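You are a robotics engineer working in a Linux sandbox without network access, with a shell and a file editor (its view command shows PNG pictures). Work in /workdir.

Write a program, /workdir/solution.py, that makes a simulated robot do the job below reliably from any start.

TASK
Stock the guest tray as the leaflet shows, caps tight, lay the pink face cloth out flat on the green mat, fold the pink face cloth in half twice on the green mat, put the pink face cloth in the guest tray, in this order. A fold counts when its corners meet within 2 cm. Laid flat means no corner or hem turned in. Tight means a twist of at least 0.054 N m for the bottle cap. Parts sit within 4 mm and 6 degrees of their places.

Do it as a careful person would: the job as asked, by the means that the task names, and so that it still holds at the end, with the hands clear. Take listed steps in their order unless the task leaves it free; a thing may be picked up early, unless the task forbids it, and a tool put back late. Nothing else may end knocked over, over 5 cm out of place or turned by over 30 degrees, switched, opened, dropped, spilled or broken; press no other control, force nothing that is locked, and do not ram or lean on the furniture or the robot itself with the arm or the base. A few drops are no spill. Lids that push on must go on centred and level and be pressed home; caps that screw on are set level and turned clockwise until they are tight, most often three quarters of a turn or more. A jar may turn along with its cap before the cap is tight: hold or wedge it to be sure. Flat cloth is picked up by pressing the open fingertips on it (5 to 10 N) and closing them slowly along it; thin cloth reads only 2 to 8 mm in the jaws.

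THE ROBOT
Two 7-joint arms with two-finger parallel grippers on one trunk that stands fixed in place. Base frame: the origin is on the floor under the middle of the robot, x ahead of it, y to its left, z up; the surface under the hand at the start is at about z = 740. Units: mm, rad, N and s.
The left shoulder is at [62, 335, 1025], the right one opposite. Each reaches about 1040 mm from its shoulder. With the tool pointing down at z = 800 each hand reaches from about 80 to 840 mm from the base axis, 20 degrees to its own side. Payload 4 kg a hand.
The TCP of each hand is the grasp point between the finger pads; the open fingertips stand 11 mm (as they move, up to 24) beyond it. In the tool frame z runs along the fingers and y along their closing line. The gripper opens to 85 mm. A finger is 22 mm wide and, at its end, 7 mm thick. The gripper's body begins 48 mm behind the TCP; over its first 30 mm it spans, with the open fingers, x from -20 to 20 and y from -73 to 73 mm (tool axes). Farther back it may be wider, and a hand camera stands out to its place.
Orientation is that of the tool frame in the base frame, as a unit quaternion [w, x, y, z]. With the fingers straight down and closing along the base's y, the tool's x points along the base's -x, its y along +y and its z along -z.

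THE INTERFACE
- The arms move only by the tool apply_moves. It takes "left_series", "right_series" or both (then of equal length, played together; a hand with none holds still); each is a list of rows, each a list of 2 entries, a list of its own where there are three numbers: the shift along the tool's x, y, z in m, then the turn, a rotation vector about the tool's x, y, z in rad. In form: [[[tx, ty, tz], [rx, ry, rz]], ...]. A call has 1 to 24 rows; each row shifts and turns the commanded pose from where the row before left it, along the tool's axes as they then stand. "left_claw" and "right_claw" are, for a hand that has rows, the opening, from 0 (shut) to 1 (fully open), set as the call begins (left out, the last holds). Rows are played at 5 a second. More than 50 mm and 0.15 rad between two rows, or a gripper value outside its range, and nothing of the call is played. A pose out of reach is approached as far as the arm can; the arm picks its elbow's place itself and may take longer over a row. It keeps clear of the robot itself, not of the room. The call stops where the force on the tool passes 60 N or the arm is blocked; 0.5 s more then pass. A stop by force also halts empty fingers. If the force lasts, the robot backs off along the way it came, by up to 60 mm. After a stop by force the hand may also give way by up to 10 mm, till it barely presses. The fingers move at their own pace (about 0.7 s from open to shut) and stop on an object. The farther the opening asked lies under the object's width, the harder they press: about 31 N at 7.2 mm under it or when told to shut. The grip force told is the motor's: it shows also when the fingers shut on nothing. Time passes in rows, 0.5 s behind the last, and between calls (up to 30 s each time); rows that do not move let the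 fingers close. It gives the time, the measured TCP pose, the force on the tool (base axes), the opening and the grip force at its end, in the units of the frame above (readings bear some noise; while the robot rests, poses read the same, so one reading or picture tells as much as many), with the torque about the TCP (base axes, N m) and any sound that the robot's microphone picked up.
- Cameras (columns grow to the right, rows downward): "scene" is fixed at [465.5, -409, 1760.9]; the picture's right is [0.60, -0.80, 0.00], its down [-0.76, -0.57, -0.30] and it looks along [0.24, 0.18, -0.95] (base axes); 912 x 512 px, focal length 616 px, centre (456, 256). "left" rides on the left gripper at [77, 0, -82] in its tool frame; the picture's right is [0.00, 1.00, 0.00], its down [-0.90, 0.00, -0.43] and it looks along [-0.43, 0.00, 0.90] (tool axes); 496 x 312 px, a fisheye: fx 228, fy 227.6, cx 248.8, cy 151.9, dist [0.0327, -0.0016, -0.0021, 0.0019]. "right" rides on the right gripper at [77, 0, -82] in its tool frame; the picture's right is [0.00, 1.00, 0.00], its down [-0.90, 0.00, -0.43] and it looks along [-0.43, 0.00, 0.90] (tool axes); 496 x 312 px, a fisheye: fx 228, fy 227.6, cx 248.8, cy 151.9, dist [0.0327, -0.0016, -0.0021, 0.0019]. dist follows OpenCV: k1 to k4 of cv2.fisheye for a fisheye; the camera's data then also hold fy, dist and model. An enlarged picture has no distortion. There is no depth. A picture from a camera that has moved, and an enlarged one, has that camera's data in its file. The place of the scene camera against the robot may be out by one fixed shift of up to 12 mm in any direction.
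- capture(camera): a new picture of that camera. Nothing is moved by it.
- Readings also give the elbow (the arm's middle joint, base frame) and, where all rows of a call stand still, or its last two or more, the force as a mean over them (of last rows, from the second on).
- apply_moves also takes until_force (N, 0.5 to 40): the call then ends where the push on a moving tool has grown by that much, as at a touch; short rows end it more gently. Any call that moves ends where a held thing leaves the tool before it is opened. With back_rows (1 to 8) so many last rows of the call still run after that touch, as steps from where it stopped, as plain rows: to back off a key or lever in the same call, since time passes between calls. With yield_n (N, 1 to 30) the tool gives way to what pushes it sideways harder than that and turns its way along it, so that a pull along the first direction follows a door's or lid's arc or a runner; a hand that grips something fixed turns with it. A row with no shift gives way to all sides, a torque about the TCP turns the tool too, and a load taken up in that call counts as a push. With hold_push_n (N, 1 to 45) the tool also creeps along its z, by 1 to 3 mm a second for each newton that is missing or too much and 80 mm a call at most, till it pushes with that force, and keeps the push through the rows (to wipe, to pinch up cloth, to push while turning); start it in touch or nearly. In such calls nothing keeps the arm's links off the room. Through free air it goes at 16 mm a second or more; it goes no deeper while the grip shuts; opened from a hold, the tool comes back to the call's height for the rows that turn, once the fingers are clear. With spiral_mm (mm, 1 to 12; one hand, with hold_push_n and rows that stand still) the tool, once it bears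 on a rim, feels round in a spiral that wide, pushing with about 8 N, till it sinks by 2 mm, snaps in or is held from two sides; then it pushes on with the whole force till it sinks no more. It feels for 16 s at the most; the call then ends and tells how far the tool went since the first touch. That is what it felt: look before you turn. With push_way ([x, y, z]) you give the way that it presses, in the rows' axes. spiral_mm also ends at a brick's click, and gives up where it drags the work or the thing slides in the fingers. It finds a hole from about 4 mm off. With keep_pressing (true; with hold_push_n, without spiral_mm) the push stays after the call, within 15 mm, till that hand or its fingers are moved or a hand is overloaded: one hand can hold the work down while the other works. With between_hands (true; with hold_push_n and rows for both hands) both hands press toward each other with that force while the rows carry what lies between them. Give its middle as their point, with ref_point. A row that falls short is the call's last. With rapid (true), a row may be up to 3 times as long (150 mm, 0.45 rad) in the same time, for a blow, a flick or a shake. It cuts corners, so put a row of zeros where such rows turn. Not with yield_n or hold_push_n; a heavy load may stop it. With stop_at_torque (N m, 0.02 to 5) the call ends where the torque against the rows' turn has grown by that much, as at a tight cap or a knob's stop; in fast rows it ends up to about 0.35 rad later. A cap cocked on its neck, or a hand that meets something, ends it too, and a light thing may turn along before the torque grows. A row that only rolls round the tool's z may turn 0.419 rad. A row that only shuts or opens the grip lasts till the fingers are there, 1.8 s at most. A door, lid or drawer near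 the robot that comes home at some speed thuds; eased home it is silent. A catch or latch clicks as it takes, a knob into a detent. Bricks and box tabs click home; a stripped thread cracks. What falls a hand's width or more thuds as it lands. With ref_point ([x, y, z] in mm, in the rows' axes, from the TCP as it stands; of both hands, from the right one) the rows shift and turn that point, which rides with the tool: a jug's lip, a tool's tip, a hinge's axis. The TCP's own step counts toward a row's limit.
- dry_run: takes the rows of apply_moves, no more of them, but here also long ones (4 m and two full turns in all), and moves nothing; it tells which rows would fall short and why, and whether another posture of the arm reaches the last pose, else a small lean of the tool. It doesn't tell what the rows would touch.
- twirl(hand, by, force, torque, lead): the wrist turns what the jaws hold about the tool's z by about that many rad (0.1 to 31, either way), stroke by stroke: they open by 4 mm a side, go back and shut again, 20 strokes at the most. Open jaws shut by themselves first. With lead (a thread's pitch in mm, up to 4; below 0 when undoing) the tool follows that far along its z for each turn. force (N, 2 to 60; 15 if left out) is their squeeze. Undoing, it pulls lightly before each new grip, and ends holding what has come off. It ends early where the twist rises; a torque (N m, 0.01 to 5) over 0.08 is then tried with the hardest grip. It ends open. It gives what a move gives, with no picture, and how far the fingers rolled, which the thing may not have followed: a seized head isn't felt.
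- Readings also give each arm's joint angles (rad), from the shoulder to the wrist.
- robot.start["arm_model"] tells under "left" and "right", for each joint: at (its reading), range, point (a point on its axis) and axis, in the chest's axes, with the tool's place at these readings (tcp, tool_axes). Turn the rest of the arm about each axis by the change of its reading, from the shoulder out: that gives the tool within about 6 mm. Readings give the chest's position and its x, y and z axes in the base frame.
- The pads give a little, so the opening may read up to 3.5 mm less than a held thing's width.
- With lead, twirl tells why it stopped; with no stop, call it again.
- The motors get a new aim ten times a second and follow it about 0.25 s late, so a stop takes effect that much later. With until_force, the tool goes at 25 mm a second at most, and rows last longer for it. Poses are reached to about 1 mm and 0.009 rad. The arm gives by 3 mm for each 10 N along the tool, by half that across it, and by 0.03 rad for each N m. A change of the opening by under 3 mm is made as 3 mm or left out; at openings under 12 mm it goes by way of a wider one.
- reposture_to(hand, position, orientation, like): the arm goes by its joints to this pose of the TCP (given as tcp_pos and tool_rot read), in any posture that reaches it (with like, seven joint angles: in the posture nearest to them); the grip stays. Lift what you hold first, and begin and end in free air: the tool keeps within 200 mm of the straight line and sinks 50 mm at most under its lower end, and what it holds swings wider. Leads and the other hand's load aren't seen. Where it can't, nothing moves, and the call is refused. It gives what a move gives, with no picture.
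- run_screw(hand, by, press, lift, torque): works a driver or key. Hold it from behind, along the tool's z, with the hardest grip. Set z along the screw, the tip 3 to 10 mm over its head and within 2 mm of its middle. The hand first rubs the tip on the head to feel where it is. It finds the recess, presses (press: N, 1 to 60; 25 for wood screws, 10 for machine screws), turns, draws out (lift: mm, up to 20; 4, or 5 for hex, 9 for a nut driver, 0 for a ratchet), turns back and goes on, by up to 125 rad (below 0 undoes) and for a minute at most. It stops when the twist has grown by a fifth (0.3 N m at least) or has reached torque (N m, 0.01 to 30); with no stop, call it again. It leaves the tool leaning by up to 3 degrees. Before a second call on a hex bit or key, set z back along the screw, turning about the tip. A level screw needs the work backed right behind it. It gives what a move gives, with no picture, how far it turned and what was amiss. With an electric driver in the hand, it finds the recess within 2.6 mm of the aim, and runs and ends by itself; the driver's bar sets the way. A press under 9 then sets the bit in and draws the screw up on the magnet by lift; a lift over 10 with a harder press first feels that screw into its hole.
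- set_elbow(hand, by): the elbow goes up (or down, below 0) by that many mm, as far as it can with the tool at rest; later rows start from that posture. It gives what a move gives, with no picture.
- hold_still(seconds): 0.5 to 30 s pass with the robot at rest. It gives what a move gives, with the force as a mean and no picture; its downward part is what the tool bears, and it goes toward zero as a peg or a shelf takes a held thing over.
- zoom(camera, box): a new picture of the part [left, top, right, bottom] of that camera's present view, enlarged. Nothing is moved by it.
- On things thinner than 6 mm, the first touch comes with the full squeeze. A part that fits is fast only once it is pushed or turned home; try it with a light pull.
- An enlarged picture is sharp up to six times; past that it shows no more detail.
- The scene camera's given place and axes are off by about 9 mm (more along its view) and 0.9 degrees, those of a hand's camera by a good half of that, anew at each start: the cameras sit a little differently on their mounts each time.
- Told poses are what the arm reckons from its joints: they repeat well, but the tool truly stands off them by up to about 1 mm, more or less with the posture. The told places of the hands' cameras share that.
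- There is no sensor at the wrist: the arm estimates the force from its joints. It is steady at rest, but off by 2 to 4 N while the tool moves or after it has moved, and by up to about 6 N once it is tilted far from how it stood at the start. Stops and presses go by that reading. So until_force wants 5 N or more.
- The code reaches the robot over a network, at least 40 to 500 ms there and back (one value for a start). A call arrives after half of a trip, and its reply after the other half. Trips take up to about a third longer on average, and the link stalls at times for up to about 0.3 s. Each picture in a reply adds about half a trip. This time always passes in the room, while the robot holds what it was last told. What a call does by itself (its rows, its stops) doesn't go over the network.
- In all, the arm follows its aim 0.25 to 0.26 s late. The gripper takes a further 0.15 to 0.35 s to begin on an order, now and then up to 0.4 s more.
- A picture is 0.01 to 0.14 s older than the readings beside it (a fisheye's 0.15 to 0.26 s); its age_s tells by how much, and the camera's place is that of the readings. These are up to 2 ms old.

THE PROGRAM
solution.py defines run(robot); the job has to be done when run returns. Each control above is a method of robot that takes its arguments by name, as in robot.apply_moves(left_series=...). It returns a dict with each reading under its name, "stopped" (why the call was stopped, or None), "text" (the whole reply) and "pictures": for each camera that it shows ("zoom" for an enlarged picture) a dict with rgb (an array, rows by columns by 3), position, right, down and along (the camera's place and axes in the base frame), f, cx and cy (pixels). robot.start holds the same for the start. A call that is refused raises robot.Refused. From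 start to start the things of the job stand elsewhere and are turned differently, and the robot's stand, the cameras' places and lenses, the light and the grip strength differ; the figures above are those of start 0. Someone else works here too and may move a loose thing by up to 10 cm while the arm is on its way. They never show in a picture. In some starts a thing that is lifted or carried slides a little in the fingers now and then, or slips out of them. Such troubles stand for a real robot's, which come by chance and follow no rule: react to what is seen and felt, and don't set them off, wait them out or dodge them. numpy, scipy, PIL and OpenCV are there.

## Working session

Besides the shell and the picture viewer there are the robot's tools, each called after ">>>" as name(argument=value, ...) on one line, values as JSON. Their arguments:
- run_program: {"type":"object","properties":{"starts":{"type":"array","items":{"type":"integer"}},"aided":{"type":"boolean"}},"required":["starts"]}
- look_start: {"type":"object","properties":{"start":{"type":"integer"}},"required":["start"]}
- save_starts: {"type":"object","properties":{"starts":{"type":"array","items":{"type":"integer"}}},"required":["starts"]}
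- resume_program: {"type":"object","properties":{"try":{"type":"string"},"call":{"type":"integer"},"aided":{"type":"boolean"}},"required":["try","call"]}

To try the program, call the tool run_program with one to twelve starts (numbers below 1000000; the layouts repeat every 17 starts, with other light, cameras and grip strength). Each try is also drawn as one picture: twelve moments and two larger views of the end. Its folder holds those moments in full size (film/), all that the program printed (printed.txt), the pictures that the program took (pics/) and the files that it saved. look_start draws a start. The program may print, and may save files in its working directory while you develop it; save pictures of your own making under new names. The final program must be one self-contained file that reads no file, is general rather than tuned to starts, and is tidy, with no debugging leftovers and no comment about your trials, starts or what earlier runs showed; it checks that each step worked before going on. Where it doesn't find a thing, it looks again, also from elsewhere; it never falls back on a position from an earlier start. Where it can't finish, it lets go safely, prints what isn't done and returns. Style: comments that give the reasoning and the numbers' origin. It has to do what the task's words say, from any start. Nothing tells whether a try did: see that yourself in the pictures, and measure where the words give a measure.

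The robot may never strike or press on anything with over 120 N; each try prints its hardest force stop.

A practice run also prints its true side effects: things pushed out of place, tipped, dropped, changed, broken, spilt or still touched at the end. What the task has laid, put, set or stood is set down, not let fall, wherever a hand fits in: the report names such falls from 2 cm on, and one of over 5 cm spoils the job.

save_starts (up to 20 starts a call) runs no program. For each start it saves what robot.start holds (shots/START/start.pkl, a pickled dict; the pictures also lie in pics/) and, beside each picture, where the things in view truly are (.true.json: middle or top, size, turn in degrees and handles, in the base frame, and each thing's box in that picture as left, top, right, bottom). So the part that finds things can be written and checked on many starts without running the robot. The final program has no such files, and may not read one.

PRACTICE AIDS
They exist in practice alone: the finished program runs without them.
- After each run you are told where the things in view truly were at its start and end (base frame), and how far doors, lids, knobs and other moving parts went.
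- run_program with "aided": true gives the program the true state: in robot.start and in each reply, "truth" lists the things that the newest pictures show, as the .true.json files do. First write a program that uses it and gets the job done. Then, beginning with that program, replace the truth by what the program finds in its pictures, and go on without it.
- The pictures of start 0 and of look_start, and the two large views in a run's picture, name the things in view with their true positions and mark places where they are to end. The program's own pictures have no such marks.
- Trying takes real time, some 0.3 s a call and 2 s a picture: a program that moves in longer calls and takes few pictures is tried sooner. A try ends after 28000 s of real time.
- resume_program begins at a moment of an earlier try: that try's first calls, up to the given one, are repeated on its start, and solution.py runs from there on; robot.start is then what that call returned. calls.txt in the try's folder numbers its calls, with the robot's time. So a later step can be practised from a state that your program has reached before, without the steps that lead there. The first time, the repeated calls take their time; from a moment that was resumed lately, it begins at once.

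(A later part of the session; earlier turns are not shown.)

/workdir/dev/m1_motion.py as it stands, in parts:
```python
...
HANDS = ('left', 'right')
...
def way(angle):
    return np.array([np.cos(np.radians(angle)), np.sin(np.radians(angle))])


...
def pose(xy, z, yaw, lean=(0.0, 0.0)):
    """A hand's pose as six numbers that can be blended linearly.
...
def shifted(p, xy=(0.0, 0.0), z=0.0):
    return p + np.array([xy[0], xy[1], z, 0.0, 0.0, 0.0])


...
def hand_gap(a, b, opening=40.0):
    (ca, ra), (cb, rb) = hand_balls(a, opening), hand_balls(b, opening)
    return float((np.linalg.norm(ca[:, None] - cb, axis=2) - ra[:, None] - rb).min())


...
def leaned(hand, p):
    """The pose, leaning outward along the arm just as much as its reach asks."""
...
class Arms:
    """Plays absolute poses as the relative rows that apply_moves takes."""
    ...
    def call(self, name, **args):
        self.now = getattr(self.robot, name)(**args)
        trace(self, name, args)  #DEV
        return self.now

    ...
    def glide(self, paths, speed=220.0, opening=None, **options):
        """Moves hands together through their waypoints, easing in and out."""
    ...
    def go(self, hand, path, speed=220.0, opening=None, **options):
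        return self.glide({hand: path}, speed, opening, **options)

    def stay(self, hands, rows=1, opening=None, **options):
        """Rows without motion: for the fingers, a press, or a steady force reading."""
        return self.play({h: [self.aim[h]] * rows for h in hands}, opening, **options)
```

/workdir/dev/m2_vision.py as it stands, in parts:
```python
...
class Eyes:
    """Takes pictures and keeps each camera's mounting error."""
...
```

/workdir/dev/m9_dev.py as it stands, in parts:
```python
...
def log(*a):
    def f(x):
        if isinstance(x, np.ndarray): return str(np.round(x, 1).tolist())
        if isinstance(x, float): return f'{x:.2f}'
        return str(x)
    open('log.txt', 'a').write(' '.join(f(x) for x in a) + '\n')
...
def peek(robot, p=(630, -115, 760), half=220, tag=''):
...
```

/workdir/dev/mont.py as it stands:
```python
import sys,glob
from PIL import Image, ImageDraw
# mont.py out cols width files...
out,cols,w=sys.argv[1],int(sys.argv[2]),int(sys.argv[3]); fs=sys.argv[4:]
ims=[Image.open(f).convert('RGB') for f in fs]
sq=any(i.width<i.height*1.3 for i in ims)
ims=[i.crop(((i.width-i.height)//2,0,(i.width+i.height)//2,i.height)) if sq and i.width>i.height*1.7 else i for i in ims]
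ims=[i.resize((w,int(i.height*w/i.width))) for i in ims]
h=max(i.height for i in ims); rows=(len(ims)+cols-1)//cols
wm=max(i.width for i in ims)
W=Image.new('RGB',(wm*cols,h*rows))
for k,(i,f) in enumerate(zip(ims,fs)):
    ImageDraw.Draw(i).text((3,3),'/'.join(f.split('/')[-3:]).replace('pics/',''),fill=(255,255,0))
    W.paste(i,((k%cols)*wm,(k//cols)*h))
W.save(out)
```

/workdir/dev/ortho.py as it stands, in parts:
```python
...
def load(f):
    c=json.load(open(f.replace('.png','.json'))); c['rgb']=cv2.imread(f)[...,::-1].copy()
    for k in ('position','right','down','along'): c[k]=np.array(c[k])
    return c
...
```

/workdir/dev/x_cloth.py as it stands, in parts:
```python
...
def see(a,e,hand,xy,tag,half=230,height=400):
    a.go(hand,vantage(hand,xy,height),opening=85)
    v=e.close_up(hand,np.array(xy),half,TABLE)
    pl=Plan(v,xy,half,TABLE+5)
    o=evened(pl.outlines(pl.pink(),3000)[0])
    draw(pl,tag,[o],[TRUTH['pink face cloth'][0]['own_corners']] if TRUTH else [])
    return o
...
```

```bash
cd /workdir; cat dev/m2_vision.py; cat dev/m9_dev.py; cat dev/x_cloth.py; cat dev/e1.py; cat dev/x.sh dev/last.sh
```

```text
# ---------------------------------------------------------------- pictures

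CAMERA_AT = np.array([77.0, 0.0, -82.0])    # a hand's camera in the tool frame


class View:
    """A picture with its camera. fix is the mount's error: a shift and a turn in camera axes."""

    def __init__(self, picture, fix):
        self.picture = picture
        self.rgb = picture['rgb']
        told = np.column_stack([picture['right'], picture['down'], picture['along']])
        self.place = np.asarray(picture['position'], float) + told @ fix[:3]
        self.axes = told @ Rotation.from_rotvec(np.radians(fix[3:])).as_matrix()
        self.focal = np.array([picture['f'], picture.get('fy', picture['f'])])
        self.centre = np.array([picture['cx'], picture['cy']]) - 0.5    # pixel 0 spans 0 to 1
        self.fisheye = picture.get('model') == 'fisheye'

    def bend(self, angle):
        k, t = self.picture['dist'], angle ** 2
        return angle * (1 + t * (k[0] + t * (k[1] + t * (k[2] + t * k[3]))))

    def pixel(self, points):
        d = (np.asarray(points, float) - self.place) @ self.axes
        if self.fisheye:
            r = np.hypot(d[..., 0], d[..., 1]) + 1e-9
            scale = self.bend(np.minimum(np.arctan2(r, d[..., 2]), 1.5)) / r
        else:
            scale = 1 / np.maximum(d[..., 2], 1e-3)
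        return self.centre + self.focal * d[..., :2] * scale[..., None]

    def ray(self, pixels):
        d = (np.asarray(pixels, float) - self.centre) / self.focal
        if self.fisheye:
            r = np.hypot(d[..., 0], d[..., 1]) + 1e-9
            angle = r.copy()
            for _ in range(6):
                angle = angle + (r - self.bend(angle))
            d = d * (np.tan(angle) / r)[..., None]
        return np.concatenate([d, np.ones_like(d[..., :1])], -1) @ self.axes.T

    def ground(self, pixels, z):
        """Where the pixels' rays meet the level z."""
        ray = self.ray(pixels)
        return self.place[:2] + ray[..., :2] * ((z - self.place[2]) / ray[..., 2:])

    def lifted(self, xy, seen_at, truly_at):
        """Where points that were mapped at one level lie if they truly are at another."""
        share = (self.place[2] - truly_at) / (self.place[2] - seen_at)
        return self.place[:2] + (np.asarray(xy) - self.place[:2]) * share

    def sample(self, points, image=None):
        uv = self.pixel(points).astype(np.float32)
        flat = uv.reshape(len(uv), -1, 2)
        out = cv2.remap(self.rgb if image is None else image, flat, None, cv2.INTER_LINEAR)
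        return out.reshape(uv.shape[:-1] + out.shape[2:])


def at_level(xy, z):
    xy = np.asarray(xy, float)
    return np.concatenate([xy, np.broadcast_to(z, xy.shape[:-1])[..., None]], -1)


def chroma(rgb):
    """log(red / green) and log(blue / green): these change little with light and shade."""
    logs = np.log(rgb.astype(np.float32) + 4)
    return logs[..., 0] - logs[..., 1], logs[..., 2] - logs[..., 1]


class Plan:
    """A view redrawn as seen from straight above, true for things at the level z."""

    def __init__(self, view, middle, half, z, step=1.0):
        self.view, self.z, self.step = view, z, step
        self.origin = np.asarray(middle[:2], float) - half
        count = int(2 * half / step) + 1
        self.grid = self.origin + step * np.stack(np.meshgrid(*[np.arange(count)] * 2), -1)
        points = at_level(self.grid, z)
        self.rgb = view.sample(points)
        self.seen = view.sample(points, np.full(view.rgb.shape[:2], 255, np.uint8)) == 255
        smooth = cv2.GaussianBlur(self.rgb.astype(np.float32), (0, 0), 0.9)
        self.grey = smooth.mean(2)
        self.red, self.blue = chroma(smooth)
        # Wood, tray, orange and greys all lie on one line in chroma; across it the pink cloth
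        # reads about +0.32 and the green mat about -0.35.
        self.rosy = self.red + 0.6 * self.blue
        self.lit = self.seen & (self.grey > 0.25 * np.median(self.grey[self.seen], overwrite_input=True)
                                if self.seen.any() else False)

    def index(self, xy):
        return (np.asarray(xy, float) - self.origin) / self.step

    def value(self, image, xy):
        ij = self.index(xy)
        return ndimage.map_coordinates(image.astype(np.float32), [ij[..., 1], ij[..., 0]], order=1)

    def tidy(self, mask, size):
        """Removes specks, then fills cracks, of about this size."""
        k = cv2.getStructuringElement(cv2.MORPH_ELLIPSE, (int(size / self.step) | 1,) * 2)
        mask = cv2.morphologyEx(mask.astype(np.uint8), cv2.MORPH_OPEN, k)
        return cv2.morphologyEx(mask, cv2.MORPH_CLOSE, k) > 0

    def outlines(self, mask, least):
        """The outlines of the mask's patches of at least this area, the largest first."""
        found = cv2.findContours(mask.astype(np.uint8), cv2.RETR_EXTERNAL, cv2.CHAIN_APPROX_NONE)[0]
        lines = [self.origin + self.step * c[:, 0].astype(float) for c in found]
        return sorted((c for c in lines if area(c) >= least), key=area, reverse=True)

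    def pink(self):
        sure = self.tidy(self.lit & (self.rosy > 0.16) & (self.blue > -0.3), 7)
        if not sure.any():
            return sure
        # The white balance follows what fills the picture, so the cut follows the cloth's own hue.
        cut = np.median(self.rosy[sure]) - 0.17
        near = ndimage.binary_dilation(sure, iterations=int(10 / self.step))
        return self.tidy(self.lit & near & (self.rosy > cut) & (self.blue > -0.35), 2)

    def green(self):
        return self.tidy(self.lit & (self.rosy < -0.15) & (self.red < -0.06) & (self.blue < 0.05), 3)


def area(outline):
    return abs(cv2.contourArea(np.asarray(outline, np.float32)))


def evened(outline):
    """The outline anticlockwise, lightly smoothed, with a point every millimetre."""
    if cv2.contourArea(outline.astype(np.float32), True) < 0:
        outline = outline[::-1]
    ring = ndimage.gaussian_filter1d(outline, 1.0, axis=0, mode='wrap')
    ring = np.vstack([ring, ring[:1]])
    along = np.concatenate([[0], np.cumsum(np.linalg.norm(np.diff(ring, axis=0), axis=1))])
    at = np.arange(0, along[-1] - 0.5)
    return np.column_stack([np.interp(at, along, ring[:, i]) for i in (0, 1)])


class Eyes:
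    """Takes pictures and keeps each camera's mounting error."""

    def __init__(self, arms):
        self.arms = arms
        self.fix = {camera: np.zeros(6) for camera in HANDS + ('scene',)}
        self.scene = None

    def capture(self, camera):
        picture = self.arms.robot.capture(camera=camera)['pictures'][camera]
        if camera == 'scene':
            self.scene = picture
        return View(picture, self.fix[camera])

    def lens(self, camera):
        """The camera's whole view as it now stands, for aiming an enlargement; no picture."""
        if camera == 'scene':
            return View(self.scene, self.fix[camera]) if self.scene else self.capture(camera)
        p = self.arms.measured(camera)
        own = axes(p) @ np.array([[0, -0.902, -0.431], [1, 0, 0], [0, -0.431, 0.902]])
        if camera not in self.__dict__.setdefault('models', {}):
            self.models[camera] = self.capture(camera).picture
        return View(dict(self.models[camera], position=tcp(p) + axes(p) @ CAMERA_AT,
                         right=own[:, 0], down=own[:, 1], along=own[:, 2]), self.fix[camera])

    def close_up(self, camera, middle, half, z):
        """An enlarged picture that takes in the disc of this radius."""
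        lens = self.lens(camera)
        ring = lens.pixel(at_level(middle[:2] + half * way(np.arange(0, 360, 15)).T, z))
        size = lens.rgb.shape[1::-1]
        low = np.clip(ring.min(0), 0, np.subtract(size, 24))
        high = np.clip(ring.max(0), low + 24, size)
        reply = self.arms.robot.zoom(camera=camera, box=[int(v) for v in (*low, *high)])
        note_truth(reply)  #DEV
        return View(reply['pictures']['zoom'], self.fix[camera])


def vantage(hand, xy, height, yaw=None, aside=18.0):
    """A pose that puts the hand's camera this high straight above a point.

    The camera looks 25.5 degrees inward of the fingers, and they fill its picture from about
    10 degrees below its axis on. So the hand leans till the point shows above the axis.
    """
    if yaw is None:
        yaw = arm_heading(hand, xy)
    p = pose(xy, 0, yaw, (25.5 + aside) * way(yaw))
    p[:3] += at_level(xy, TABLE + height) - (tcp(p) + axes(p) @ CAMERA_AT)
    return p

# ---------------------------------------------------------------- development only
import time
T0 = time.time()
def log(*a):
    def f(x):
        if isinstance(x, np.ndarray): return str(np.round(x, 1).tolist())
        if isinstance(x, float): return f'{x:.2f}'
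        return str(x)
    open('log.txt', 'a').write(' '.join(f(x) for x in a) + '\n')
def trace(s, name, args):
    r = s.now
    extra = [l[:170] for l in r['text'].split('\n') if not l.startswith(('left_', 'right_', 'chest', 'clock', 'left joints', 'right joints', 'stops so far'))]
    hs = [h for h in HANDS if h + '_series' in args or args.get('hand') == h] or ['right']
    opt = {k: v for k, v in args.items() if 'series' not in k and 'claw' not in k and k != 'hand'}
    for h in hs:
        open('trace.txt', 'a').write(f"[{time.time()-T0:.0f}/{r['clock']}] {name[:5]} {h[0]} {np.round(s.measured(h),1).tolist()} F {r[h+'_force']} Tz {r[h+'_torque'][2]} w {r[h+'_gripper_width']} {r[h+'_grip_force']} {opt or ''} {extra if extra and h==hs[0] else ''}\n")
    if extra: log('  !', r['clock'], extra)
def truth(r, name):
    return [t for t in r.get('truth', []) if t['name'] == name]
_sc = []
def peek(robot, p=(630, -115, 760), half=220, tag=''):
    if not _sc: _sc.append(robot.start.get('pictures', {}).get('scene') or robot.capture(camera='scene')['pictures']['scene'])
    c = _sc[0]
    d = np.array(p, float) - c['position']; z = d @ c['along']
    u = c['cx'] + c['f'] * (d @ c['right']) / z; v = c['cy'] + c['f'] * (d @ c['down']) / z; k = c['f'] * half / z
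    r = robot.zoom(camera='scene', box=[int(max(0, u - k)), int(max(0, v - k * .8)), int(min(912, u + k)), int(min(512, v + k * .8))])
    for t in truth(r, 'pink face cloth'):
        log('cloth', tag, t['own_corners'], t['top_z'], t['lies_open'])
        return np.array(t['own_corners'])
TRUTH = {}
def note_truth(r):
    TRUTH.clear()
    for t in r.get('truth', []): TRUTH.setdefault(t['name'], []).append(t)
    for t in truth(r, 'pink face cloth'): log('  true', t['own_corners'], t['top_z'], t['lies_open'])
_n = [0]
def draw(plan, tag, lines=(), dots=(), text=''):
    k = max(1, int(round(480 / plan.rgb.shape[0])))
    im = np.clip(plan.rgb * (130 / max(30, plan.grey[plan.seen].mean() if plan.seen.any() else 30)), 0, 255).astype(np.uint8)
    im = cv2.resize(im, None, fx=k, fy=k)
    px = lambda p: np.round((plan.index(p) + .5) * k - .5).astype(np.int32)
    cols = [(0, 255, 255), (255, 255, 0), (255, 0, 0), (0, 0, 255)]
    for i, l in enumerate(lines): cv2.polylines(im, [px(l)], True, cols[i % 4], 1)
    for i, ds in enumerate(dots):
        for d in ds: cv2.circle(im, tuple(px(d[:2]).tolist()), 4 + 2 * i, cols[(i + 1) % 4], 1)
    im = np.ascontiguousarray(im.transpose(1, 0, 2)[::-1, ::-1])
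    _n[0] += 1
    cv2.putText(im, f'{_n[0]} {tag} {text}', (3, 26), 0, .45, (255, 255, 255), 1)
    cv2.imwrite(f'v{_n[0]:03d}_{tag}.png', im[..., ::-1])
def pinch_pose(xy, yaw, lean, w, z=TABLE + 4):
    p = pose(xy, z, yaw, lean * way(yaw)); R = axes(p)
    p[:3] += R[:, 2] * tip_rise(w) + R[:, 0] * 11 * np.clip(R[2, 0] / .1, -1, 1)
    return p
def pinch(a, spec, w=40, push=7):
    a.glide({h: shifted(p, z=40) for h, p in spec.items()}, opening=w)
    a.glide({h: shifted(p, z=1) for h, p in spec.items()}, 60)
    a.stay(spec, 3, hold_push_n=push)
    a.stay(spec, 2, opening=0, hold_push_n=push)
def see(a,e,hand,xy,tag,half=230,height=400):
    a.go(hand,vantage(hand,xy,height),opening=85)
    v=e.close_up(hand,np.array(xy),half,TABLE)
    pl=Plan(v,xy,half,TABLE+5)
    o=evened(pl.outlines(pl.pink(),3000)[0])
    draw(pl,tag,[o],[TRUTH['pink face cloth'][0]['own_corners']] if TRUTH else [])
    return o
def taut(a,limit):
    l,r=a.aim['left'],a.aim['right']; d=l[:2]-r[:2]; u=unit(d); more=limit-np.linalg.norm(d)
    cut=a.glide({'left':shifted(l,u*more/2),'right':shifted(r,-u*more/2)},25,until_force=5)
    log('taut',cut,dist(a.measured('left')[:3],a.measured('right')[:3]),a.force('left'),a.force('right'))
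    if cut: a.glide({'left':shifted(a.aim['left'],-u*5),'right':shifted(a.aim['right'],u*5)},40)
    log('eased',dist(a.measured('left')[:3],a.measured('right')[:3]),a.force('left'),a.force('right'))
    return dist(a.measured('left')[:3],a.measured('right')[:3])
def run(robot):
    a=Arms(robot); e=Eyes(a)
    a.stay(['right'],3,opening=40)
    a.go('right',shifted(a.aim['right'],(0,-20),80))
    c=peek(robot)
    l,r=c[1][:2].astype(float),c[0][:2].astype(float); u=unit(l-r); n=perp(u)
    pl=pinch_pose(l-u*16+n*15,heading(-u),10,40); pr=pinch_pose(r+u*16+n*15,heading(u),10,40)
    log('gap',hand_gap(pl,pr),reachable('left',pl),reachable('right',pr))
    a.glide({'left':shifted(pl,z=120),'right':shifted(pr,z=120)})
    pinch(a,{'left':pl,'right':pr})
    log('w',a.width('left'),a.width('right'))
    e.close_up('left',pl,50,TABLE); e.close_up('right',pr,50,TABLE)
    a.glide({h:shifted(a.aim[h],z=40) for h in HANDS},60)
    e.close_up('left',pl,50,TABLE+40); e.close_up('right',pr,50,TABLE+40)
    d=225
    L=lambda x,z,k=0: leaned('left',pose((x,-115+d/2),z,-90,25*way(-90)+k*way(0)))
    R=lambda x,z,k=0: leaned('right',pose((x,-115-d/2),z,90,25*way(90)+k*way(0)))
    a.glide({'left':L(700,1040,20),'right':R(700,1040,20)},120)
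    d=taut(a,290)
    peek(robot,(700,-115,900))
    a.glide({'left':[L(765,1030,25),L(765,1005,25),L(520,775),L(495,752)],'right':[R(765,1030,25),R(765,1005,25),R(520,775),R(495,752)]},120)
    peek(robot)
    a.stay(HANDS,3,opening=30)
    peek(robot)
    a.glide({h:shifted(a.aim[h],(-20,0),50) for h in HANDS},100)
    a.go('left',pose((400,250),950,-20))
    o=see(a,e,'right',(630,-115),'flat')
cd /workdir/dev; cat m1_motion.py m2_vision.py m9_dev.py x_cloth.py e1.py > ../solution.py; python3 -c "import ast;ast.parse(open('../solution.py').read())"
#!/bin/bash
# last.sh cols width what: log and montage of the newest run (what: v = drawn plans, p = pictures, both by default)
cd /workdir; d=${4:-$(ls -d runs/* | tail -1)}; date; echo $d; cat $d/log.txt 2>/dev/null | cut -c1-260 | sed -e 's/\.0\+\b//g' -e 's/, /,/g'
case ${3:-b} in v) f=$(ls $d/v*.png);; p) f=$(ls $d/pics/*.png | grep -v 000_);; b) f="$(ls $d/v*.png) $(ls $d/pics/*zoom.png)";; esac
python3 dev/mont.py /tmp/a.png ${1:-4} ${2:-470} $f
```

View /workdir/start0/pics/000_scene.png

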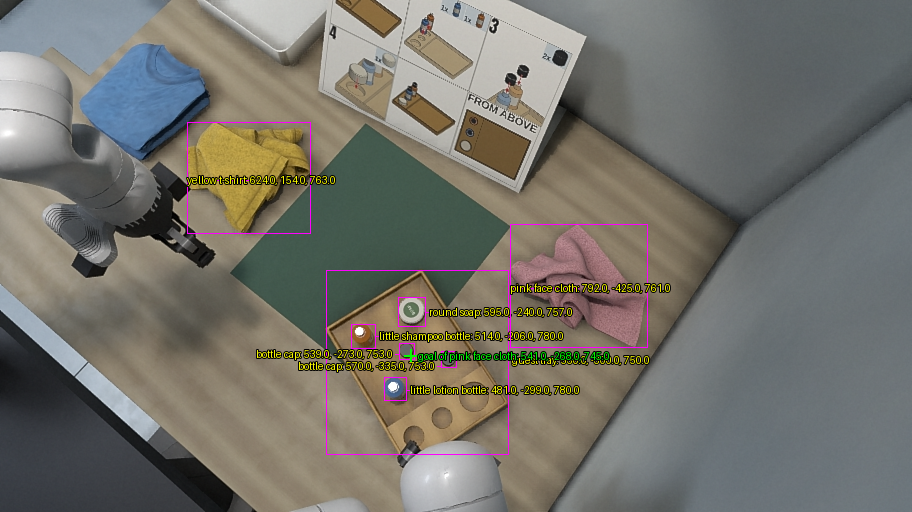

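```bash
cd /workdir; cat runs/011_start10/calls.txt | cut -c1-200 | tail -32; cat runs/011_start10/trace.txt | cut -c1-330; ls shots/0 shots/0/pics; python3 -c "
import json;d=json.load(open('shots/0/pics/000_scene.true.json'));
print(json.dumps(d)[:6000])"
```

```text
37 65.6 s apply_moves
38 67.0 s apply_moves
39 69.5 s apply_moves
40 69.6 s zoom
41 71.5 s apply_moves
42 72.9 s apply_moves
43 73.0 s capture
44 73.1 s zoom
45 75.8 s apply_moves
46 77.2 s apply_moves
47 79.1 s apply_moves
48 80.3 s apply_moves
49 81.9 s apply_moves
50 82.0 s capture
51 82.2 s zoom
52 82.3 s capture
53 82.5 s zoom
54 84.3 s apply_moves
55 84.5 s zoom
56 84.6 s zoom
57 88.3 s apply_moves
58 89.7 s apply_moves
59 90.5 s apply_moves
60 90.6 s zoom
61 95.8 s apply_moves
62 95.9 s zoom
63 97.8 s apply_moves
64 97.9 s zoom
65 99.6 s apply_moves
66 102.4 s apply_moves
67 105.4 s apply_moves
68 105.5 s zoom
[151/71.5] apply r [450.8, -240.9, 765.1, 44.9, 0.1, 19.9] F [2.1, -1.0, 1.0] Tz -0.03 w 39.5 0.0  
[155/72.9] apply r [450.2, -261.3, 845.2, 44.9, 0.3, 19.8] F [1.0, -1.9, -0.1] Tz -0.12 w 39.5 0.1  
[160/75.8] apply l [564.4, 54.4, 864.1, -76.4, 2.2, -9.9] F [-0.1, -0.6, -0.1] Tz -0.01 w 39.9 0.1  
[160/75.8] apply r [618.7, -163.2, 863.4, 104.0, -2.7, 9.7] F [-0.1, -0.4, 1.1] Tz -0.24 w 39.5 0.0  
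[161/77.2] apply l [563.8, 54.6, 782.9, -76.3, 2.3, -9.9] F [-0.4, -0.8, 1.3] Tz 0.09 w 39.9 0.1  
[161/77.2] apply r [618.7, -163.2, 784.0, 103.9, -2.7, 9.7] F [0.9, -1.8, 0.0] Tz 0.0 w 39.5 0.0  
[164/79.1] apply l [563.6, 54.8, 745.2, -76.3, 2.3, -9.9] F [-0.6, -0.6, 0.2] Tz 0.08 w 39.9 0.0  
[164/79.1] apply r [618.8, -162.9, 745.1, 103.9, -2.7, 9.7] F [-0.2, -1.5, -0.2] Tz 0.15 w 39.5 0.0  
[169/80.3] apply l [565.1, 53.6, 742.8, -76.3, 2.3, -9.9] F [-1.7, 1.0, 6.8] Tz 0.04 w 40.2 1.6 {'hold_push_n': 7} 
[169/80.3] apply r [619.1, -162.5, 742.9, 103.8, -2.7, 9.6] F [0.1, -2.6, 6.8] Tz 0.17 w 40.2 1.5 {'hold_push_n': 7} 
[176/81.9] apply l [565.2, 51.7, 744.1, -76.3, 2.3, -10.1] F [-0.5, -1.2, 6.7] Tz 0.04 w 4.5 24.1 {'hold_push_n': 7} 
[176/81.9] apply r [618.4, -161.3, 744.5, 103.9, -2.6, 9.7] F [-1.4, -0.6, 7.4] Tz -0.07 w 4.9 25.0 {'hold_push_n': 7} 
[192/84.3] apply l [564.6, 53.6, 779.5, -76.3, 2.1, -10.0] F [-0.9, -1.2, -2.6] Tz -0.05 w 4.5 24.7  
[192/84.3] apply r [618.3, -162.0, 781.2, 103.8, -2.6, 9.6] F [1.0, -0.7, 0.5] Tz -0.2 w 4.5 24.7  
[212/88.3] apply l [699.1, -4.0, 1040.0, -90.0, 20.2, -24.6] F [-1.9, -0.5, 0.0] Tz -0.02 w 3.8 24.7  
[212/88.3] apply r [699.7, -227.2, 1040.0, 90.0, 20.5, 25.0] F [2.3, 1.1, -0.7] Tz -0.11 w 4.5 24.7  
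[217/89.7] apply l [698.2, -3.3, 1040.6, -90.0, 20.2, -24.8] F [-0.7, -3.7, -0.9] Tz -0.01 w 3.8 24.4 {'until_force': 5} ["stopped in row 4 (left hand): the force on the tool changed by as much as was asked; the commanded pose now lies on the row's line, as far along as the tool got"]
[217/89.7] apply r [699.1, -228.6, 1039.8, 90.2, 20.2, 25.2] F [1.5, 2.4, -1.1] Tz -0.12 w 4.5 24.6 {'until_force': 5} 
[220/90.5] apply l [700.0, -6.0, 1040.5, -90.0, 20.2, -24.8] F [-2.6, -1.1, -1.9] Tz 0.17 w 3.8 24.7  
[220/90.5] apply r [699.3, -226.0, 1039.5, 90.3, 20.1, 25.2] F [1.3, -0.4, -0.8] Tz -0.18 w 4.5 24.2  
[242/95.8] apply l [562.6, -4.2, 813.0, -90.1, 4.4, -25.2] F [-1.4, -0.6, -0.9] Tz 0.13 w 3.8 24.4  ['the right upper arm leant on something, up to 67 N', 'hardest press of base, trunk or arm so far: 66 N', 'stopped in row 19 (right hand): the arm was blocked (upper arm on something outside); the commanded pose is now the measur
[242/95.8] apply r [565.5, -221.0, 825.1, 91.5, 5.3, 23.8] F [1.1, -0.7, -0.4] Tz -0.15 w 4.5 24.6  
[248/97.8] apply l [562.6, -4.2, 812.9, -90.1, 4.4, -25.0] F [-1.4, -0.8, -1.0] Tz 0.11 w 30.1 0.1  ['hardest press of base, trunk or arm so far: 66 N']
[248/97.8] apply r [565.6, -221.0, 825.2, 91.5, 5.3, 23.8] F [1.2, -0.8, -0.4] Tz -0.06 w 30.4 0.1  
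[251/99.6] apply l [542.5, -4.9, 863.4, -90.1, 4.5, -25.1] F [0.1, -0.6, -0.1] Tz -0.12 w 30.1 0.1  ['hardest press of base, trunk or arm so far: 66 N']
[251/99.6] apply r [545.3, -221.2, 875.2, 91.5, 5.4, 23.8] F [1.1, 0.3, -0.3] Tz -0.17 w 30.4 0.0  
[253/102.4] apply l [400.7, 250.9, 950.3, -19.8, -0.1, 0.1] F [0.2, -0.4, -0.7] Tz 0.05 w 30.1 0.0  ['hardest press of base, trunk or arm so far: 66 N']
[256/105.4] apply r [646.2, -109.1, 1010.4, 20.8, 40.5, 15.6] F [0.5, 0.2, -0.2] Tz -0.21 w 85.0 0.1  ['hardest press of base, trunk or arm so far: 66 N']
shots/0:
pics
start.pkl

shots/0/pics:
000_left.json
000_left.png
000_left.true.json
000_right.json
000_right.png
000_right.true.json
000_scene.json
000_scene.png
000_scene.true.json
{"time_s": 0.0, "things": [{"name": "guest tray", "centre": [530.0, -300.0, 750.0], "size": [260.0, 186.0, 20.0], "yaw": 70.0, "tilt": 0, "foot_top_z": [740.0, 760.0], "box": [326, 270, 508, 454]}, {"name": "little shampoo bottle", "centre": [514.0, -206.0, 780.0], "size": [30.0, 30.0, 70.0], "yaw": 70.0, "tilt": 0, "foot_top_z": [745.0, 815.0], "box": [351, 324, 375, 348]}, {"name": "little lotion bottle", "centre": [481.0, -299.0, 780.0], "size": [30.0, 30.0, 70.0], "yaw": 70.0, "tilt": 0, "foot_top_z": [745.0, 815.0], "box": [384, 377, 406, 400]}, {"name": "round soap", "centre": [595.0, -240.0, 757.0], "size": [44.0, 44.0, 24.0], "yaw": 70.0, "tilt": 0, "foot_top_z": [745.0, 769.0], "box": [398, 297, 425, 326]}, {"name": "bottle cap", "centre": [539.0, -273.0, 753.0], "size": [23.0, 23.0, 17.0], "yaw": 70.0, "tilt": 0, "foot_top_z": [745.0, 762.0], "box": [399, 343, 414, 359]}, {"name": "bottle cap", "centre": [570.0, -335.0, 753.0], "size": [23.0, 23.0, 17.0], "yaw": 70.0, "tilt": 0, "foot_top_z": [745.0, 762.0], "box": [441, 351, 456,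 367]}, {"name": "pink face cloth", "centre": [792.0, -425.0, 761.0], "corners": [[892.0, -370.0, 744.0], [751.0, -328.0, 766.0], [773.0, -565.0, 743.0], [825.0, -546.0, 745.0]], "top_z": 798.0, "own_corners": [[814.0, -353.0, 744.0], [739.0, -418.0, 743.0], [773.0, -565.0, 743.0], [892.0, -370.0, 744.0]], "lies_open": 0.33, "box": [510, 224, 647, 347]}, {"name": "green mat", "top": [640.0, -115.0, 740.0], "size": [330.0, 360.0], "yaw": -90.0}, {"name": "guest tray inside", "top": [541.0, -268.0, 745.0], "size": [178.0, 172.0], "yaw": 70.0}, {"name": "yellow t-shirt", "centre": [624.0, 154.0, 763.0], "corners": [[729.0, 148.0, 742.0], [583.0, 268.0, 745.0], [526.0, 78.0, 754.0], [680.0, 55.0, 763.0]], "top_z": 800.0, "own_corners": [[535.0, 135.0, 742.0], [605.0, 76.0, 755.0], [679.0, 67.0, 751.0], [589.0, 256.0, 741.0]], "lies_open": 0.24, "neck": [731.0, 122.0, 754.0], "box": [187, 122, 310, 233]}]}
```

```bash
cd /workdir; ls runs/011_start10/pics; python3 dev/mont.py /tmp/a.png 4 470 $(ls runs/011_start10/pics/*zoom.png | tail -8); cat runs/011_start10/log.txt | cut -c1-250
```

```text
054_zoom.json
054_zoom.png
057_scene.json
057_scene.png
058_zoom.json
058_zoom.png
065_left.json
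065_left.png
066_zoom.json
066_zoom.png
067_right.json
067_right.png
068_zoom.json
068_zoom.png
071_zoom.json
071_zoom.png
072_zoom.json
072_zoom.png
077_zoom.json
077_zoom.png
080_zoom.json
080_zoom.png
082_zoom.json
082_zoom.png
087_zoom.json
087_zoom.png
cloth  [[640.0, -186.0, 743.0], [573.0, 84.0, 743.0], [516.0, 5.0, 753.0], [454.0, -243.0, 776.0]] 776.00 0.72
gap 56.86 True True
w 4.50 4.90
  true [[629.0, -186.0, 746.0], [567.0, 79.0, 745.0], [524.0, 6.0, 753.0], [463.0, -242.0, 775.0]] 775.00 0.66
  true [[629.0, -186.0, 746.0], [567.0, 79.0, 745.0], [524.0, 6.0, 753.0], [463.0, -242.0, 775.0]] 775.00 0.66
  true [[627.0, -187.0, 782.0], [566.0, 80.0, 779.0], [529.0, 8.0, 757.0], [465.0, -239.0, 775.0]] 794.00 0.64
  true [[627.0, -187.0, 782.0], [566.0, 80.0, 779.0], [529.0, 8.0, 757.0], [465.0, -239.0, 775.0]] 794.00 0.64
  ! 89.70 ["stopped in row 4 (left hand): the force on the tool changed by as much as was asked; the commanded pose now lies on the row's line, as far along as the tool got"]
taut stopped in row 4 (left hand): the force on the tool changed by as much as was asked; the commanded pose now lies on the row's line, as far along as the tool got 225.33 [-0.7, -3.7, -0.9] [1.5, 2.4, -1.1]
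eased 220.06 [-2.6, -1.1, -1.9] [1.3, -0.4, -0.8]
cloth  [[702.0, -252.0, 1036.0], [707.0, 20.0, 1037.0], [705.0, 20.0, 788.0], [730.0, -250.0, 795.0]] 1052.00 0.10
  ! 95.80 ['the right upper arm leant on something, up to 67 N', 'hardest press of base, trunk or arm so far: 66 N', 'stopped in row 19 (right hand): the arm was blocked (upper arm on something outside); the commanded pose is now the measured one']
cloth  [[570.0, -247.0, 819.0], [571.0, 22.0, 808.0], [763.0, 18.0, 747.0], [753.0, -258.0, 756.0]] 837.00 0.75
  ! 97.80 ['hardest press of base, trunk or arm so far: 66 N']
cloth  [[590.0, -252.0, 749.0], [579.0, 27.0, 749.0], [763.0, 18.0, 747.0], [753.0, -258.0, 756.0]] 757.00 0.83
  ! 99.60 ['hardest press of base, trunk or arm so far: 66 N']
  ! 102.40 ['hardest press of base, trunk or arm so far: 66 N']
  ! 105.40 ['hardest press of base, trunk or arm so far: 66 N']
  true [[590.0, -252.0, 749.0], [579.0, 27.0, 749.0], [763.0, 18.0, 747.0], [753.0, -258.0, 756.0]] 757.00 0.83
```

View /tmp/a.png

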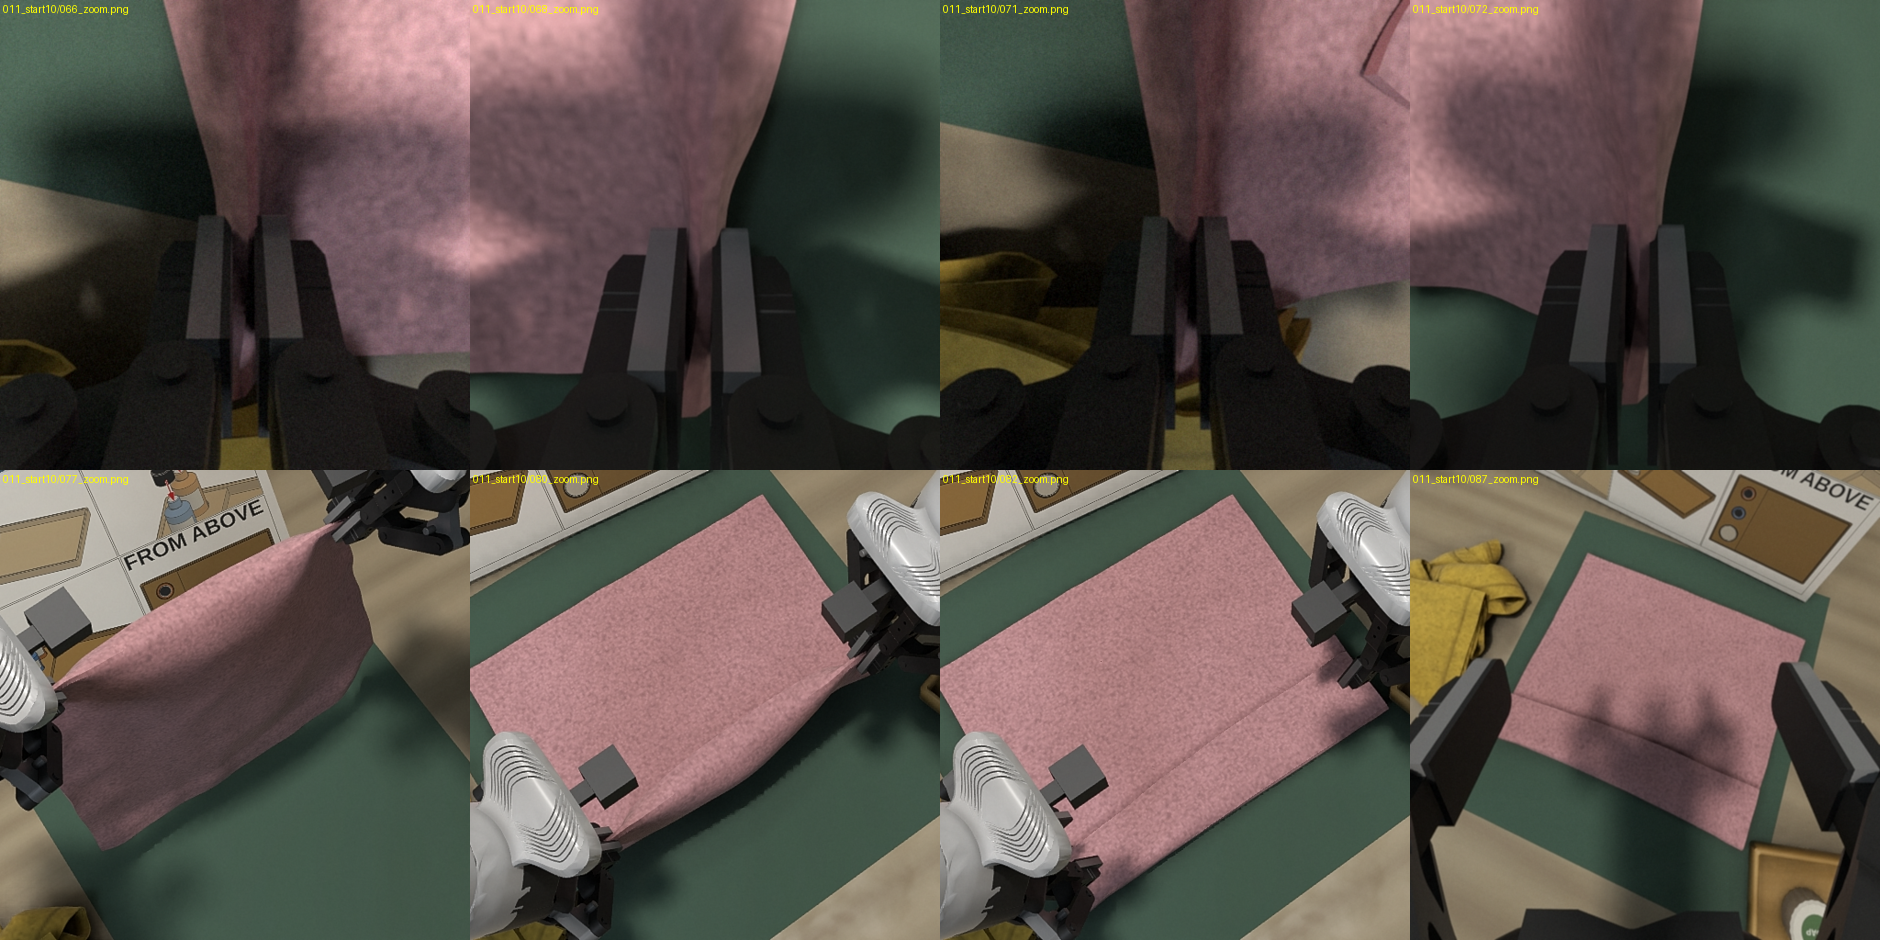

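```bash
cd /workdir/dev; python3 - <<'E'
s=open('m9_dev.py').read()
s=s.replace("""w {r[h+'_gripper_width']} {r[h+'_grip_force']} {opt""","""w {r[h+'_gripper_width']} {r[h+'_grip_force']} E {np.round(r[h+'_elbow']).astype(int).tolist()} {opt""")
s=s.replace("'stops so far'))]","'stops so far', 'hardest press'))]")
open('m9_dev.py','w').write(s)
E
cat > e1.py <<'E'
def run(robot):
    a=Arms(robot); e=Eyes(a)
    a.stay(HANDS,1)
    d=220
    L=lambda x,z,k=0: leaned('left',pose((x,-115+d/2),z,-90,15*way(-90)+k*way(0)))
    R=lambda x,z,k=0: leaned('right',pose((x,-115-d/2),z,90,15*way(90)+k*way(0)))
    log(hand_gap(L(520,1030),R(520,1030)),a.now['right_joint angles'],a.now['right_elbow'])
    a.call('set_elbow',hand='right',by=150)
    log(a.now['right_joint angles'],a.now['right_elbow'])
    a.glide({'left':L(520,1040,10),'right':R(520,1040,10)},120)
    a.stay(HANDS,4)
    peek(robot,(600,-115,900))
    a.glide({'left':[L(500,1005,10),L(600,880,10)],'right':[R(500,1005,10),R(600,880,10)]},120)
    peek(robot,(640,-115,800))
    a.glide({'left':[L(730,770,20),L(760,752,20)],'right':[R(730,770,20),R(760,752,20)]},120)
    peek(robot)
    a.stay(HANDS,3,opening=30)
    peek(robot)
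    a.glide({h:shifted(a.aim[h],(0,0),60) for h in HANDS},100)
    a.go('left',pose((400,250),950,-20))
    o=see(a,e,'right',(630,-115),'flat',height=450)
E
./x.sh
```

```text
bash: ./x.sh: Permission denied
```

>>> resume_program(try="011_start10", call=60, aided=true)

```text
start 10: the program ran to its end; ended at 128 s after 27 calls; force stops 0; side effects: none; picture: runs/012_start10/film.png
truly, at the start (base frame, mm): guest tray middle [485.0, -407.0, 750.0], turned 104.0 degrees; little shampoo bottle middle [420.0, -338.0, 780.0], turned 104.0 degrees; little lotion bottle middle [444.0, -434.0, 780.0], turned 104.0 degrees; round soap middle [505.0, -321.0, 757.0], turned 104.0 degrees; bottle cap middle [478.0, -380.0, 753.0], turned 104.0 degrees; bottle cap middle [538.0, -414.0, 753.0], turned 104.0 degrees; pink face cloth middle [806.0, -405.0, 762.0], its own corners [[806.0, -327.0, 746.0], [753.0, -410.0, 743.0], [825.0, -544.0, 743.0], [881.0, -325.0, 744.0]], 33% lying open; green mat top [640.0, -115.0, 740.0], turned -90.0 degrees; guest tray inside top [476.0, -374.0, 745.0], turned 104.0 degrees; yellow t-shirt middle [624.0, 155.0, 763.0], its own corners (two of the hem, then the upper outer ends) [[535.0, 135.0, 742.0], [605.0, 76.0, 755.0], [679.0, 67.0, 751.0], [589.0, 256.0, 741.0]], the middle of its top edge [731.0, 122.0, 754.0], 24% lying open
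truly, at the end (base frame, mm): guest tray middle [485.0, -407.0, 750.0], turned 104.0 degrees; little shampoo bottle middle [420.0, -338.0, 780.0], turned 104.0 degrees; little lotion bottle middle [444.0, -434.0, 780.0], turned 104.0 degrees; round soap middle [505.0, -321.0, 757.0], turned 104.0 degrees; pink face cloth middle [604.0, -32.0, 753.0], its own corners [[555.0, -138.0, 743.0], [494.0, -2.0, 772.0], [703.0, 36.0, 743.0], [640.0, -46.0, 743.0]], 40% lying open; green mat top [640.0, -115.0, 740.0], turned -90.0 degrees; yellow t-shirt middle [624.0, 154.0, 763.0], its own corners (two of the hem, then the upper outer ends) [[533.0, 70.0, 742.0], [609.0, 76.0, 751.0], [682.0, 67.0, 749.0], [589.0, 256.0, 741.0]], the middle of its top edge [731.0, 122.0, 754.0], 24% lying open; folded blue t-shirt middle [611.0, 394.0, 770.0], turned -89.0 degrees; guest tray leaflet middle [923.0, -54.0, 873.0], turned -97.0 degrees; folded blue t-shirt middle [607.0, 387.0, 750.0], turned -91.0 degrees
```

```bash
cd /workdir; dev/last.sh 3 620 b; cut -c1-200 runs/012*/trace.txt
```

```text
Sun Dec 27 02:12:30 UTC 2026
runs/012_start10
cloth  [[723,-68,831],[707,19,1037],[744,15,792],[646,8,752]] 1052 0.17
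gap -59.14 True True
w 8.80 0
  true [[718,-73,764],[718,29,747],[758,6,743],[650,8,743]] 794 0.21
  true [[718,-73,764],[718,29,747],[758,6,743],[650,8,743]] 794 0.21
  true [[716,-77,763],[716,26,777],[760,4,743],[649,6,743]] 810 0.22
  true [[716,-77,763],[716,26,777],[760,4,743],[649,6,743]] 810 0.22
taut None 206.91 [-1,-2.1,-1.5] [1.6,1.2,0.2]
eased 206.91 [-1,-2.1,-1.5] [1.6,1.2,0.2]
cloth  [[723,-60,857],[703,4,1032],[670,31,815],[638,-26,743]] 1064 0.15
cloth  [[555,-138,743],[496,-6,751],[703,35,743],[640,-46,743]] 778 0.39
cloth  [[555,-138,743],[503,-4,756],[703,36,743],[640,-46,743]] 777 0.39
  true [[555,-138,743],[494,-2,772],[703,36,743],[640,-46,743]] 772 0.40
[104/92.5] apply r [699.5, -225.3, 1039.9, 90.3, 20.1, 25.2] F [1.3, -0.3, -0.6] Tz -0.17 w 40.2 0.1  
[112/94.0] apply r [699.1, -245.0, 1120.4, 90.3, 20.2, 25.1] F [2.1, 0.1, 0.3] Tz -0.04 w 40.2 0.1  
[130/96.9] apply l [703.9, 12.2, 848.2, -77.6, 2.3, -13.5] F [-4.1, 30.1, -9.6] Tz 0.16 w 3.8 25.2  
[130/96.9] apply r [715.1, -64.9, 873.0, 98.8, -1.3, 14.7] F [4.7, -32.7, 9.5] Tz 0.08 w 40.2 0.0  
[136/98.3] apply l [702.3, 13.3, 768.3, -77.4, 2.1, -13.7] F [-1.7, 28.0, -8.2] Tz 0.37 w 39.9 0.1  
[136/98.3] apply r [713.8, -62.2, 793.0, 99.2, -1.6, 15.1] F [1.3, -28.8, 11.1] Tz 0.31 w 40.2 0.0  
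[148/100.3] apply l [705.1, 12.1, 746.4, -77.7, 2.3, -13.5] F [-3.2, 29.4, 4.4] Tz 0.25 w 46.5 9.1  
[148/100.3] apply r [719.4, -59.9, 769.4, 99.5, -0.5, 16.9] F [2.5, -29.8, 24.7] Tz 0.25 w 40.2 0.0  
[157/101.5] apply l [705.6, 10.3, 748.2, -77.7, 3.0, -14.2] F [-3.9, 29.2, 1.0] Tz 0.12 w 43.0 4.5 {'hold_push_n': 7} 
[157/101.5] apply r [716.7, -62.7, 772.7, 99.2, -0.6, 15.6] F [4.2, -26.3, 10.5] Tz -0.12 w 40.2 0.2 {'hold_push_n': 7} 
[175/103.7] apply l [705.4, 7.9, 754.3, -77.9, 2.9, -15.1] F [-4.4, 28.4, 4.5] Tz -0.03 w 8.8 24.1 {'hold_push_n': 7} 
[175/103.7] apply r [715.1, -65.3, 779.8, 99.0, -1.2, 14.7] F [5.4, -26.5, 4.4] Tz -0.17 w 0.0 17.3 {'hold_push_n': 7} 
[194/106.2] apply l [705.8, 6.8, 786.8, -77.8, 2.9, -15.2] F [-5.2, 28.8, -4.3] Tz -0.07 w 8.0 22.3  
[194/106.2] apply r [715.6, -66.5, 812.7, 99.1, -1.3, 14.4] F [4.1, -31.1, 2.4] Tz -0.22 w 0.0 17.9  
[212/110.1] apply l [693.5, -47.6, 1041.0, -92.6, 18.5, -20.4] F [-0.1, -1.2, -1.5] Tz 0.17 w 5.2 15.2  
[212/110.1] apply r [693.3, -188.4, 1050.9, 92.1, 18.9, 21.0] F [1.3, 0.2, 0.1] Tz -0.19 w 0.0 18.2  
[224/112.5] apply l [694.9, -14.5, 1045.0, -92.6, 18.5, -20.4] F [-1.0, -2.1, -1.5] Tz 0.26 w 5.2 14.8 {'until_force': 5} 
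[224/112.5] apply r [694.1, -221.3, 1053.2, 92.1, 18.9, 21.0] F [1.6, 1.2, 0.2] Tz -0.15 w 0.0 17.6 {'until_force': 5} 
[245/117.7] apply l [486.0, -23.2, 756.5, -91.4, -1.2, -19.9] F [-0.3, -2.0, 1.7] Tz 0.08 w 5.2 15.0  
[245/117.7] apply r [487.9, -207.4, 763.5, 91.1, -0.4, 20.5] F [1.5, -0.4, 1.4] Tz 0.04 w 0.0 17.2  
[253/119.7] apply l [486.1, -23.1, 756.6, -91.4, -1.2, -19.9] F [-0.5, -1.8, 0.6] Tz 0.05 w 30.4 0.1  
[253/119.7] apply r [487.7, -207.7, 763.6, 91.5, -0.6, 20.5] F [1.4, -0.6, 1.2] Tz 0.04 w 30.1 0.0  
[260/121.5] apply l [466.6, -28.0, 806.9, -91.4, -1.2, -19.9] F [-1.5, -0.5, -2.2] Tz 0.06 w 30.4 0.0  
[260/121.5] apply r [467.8, -204.1, 813.8, 91.5, -0.6, 20.5] F [0.9, 0.2, 0.8] Tz -0.18 w 30.1 0.1  
[263/124.3] apply l [400.0, 220.8, 979.5, -21.9, -0.6, 5.3] F [-0.8, -0.2, -1.1] Tz 0.18 w 30.4 0.0  
[266/127.6] apply r [637.0, -74.0, 1011.9, 23.3, 39.9, 12.5] F [0.7, 0.5, -0.8] Tz -0.27 w 85.0 0.0  
```

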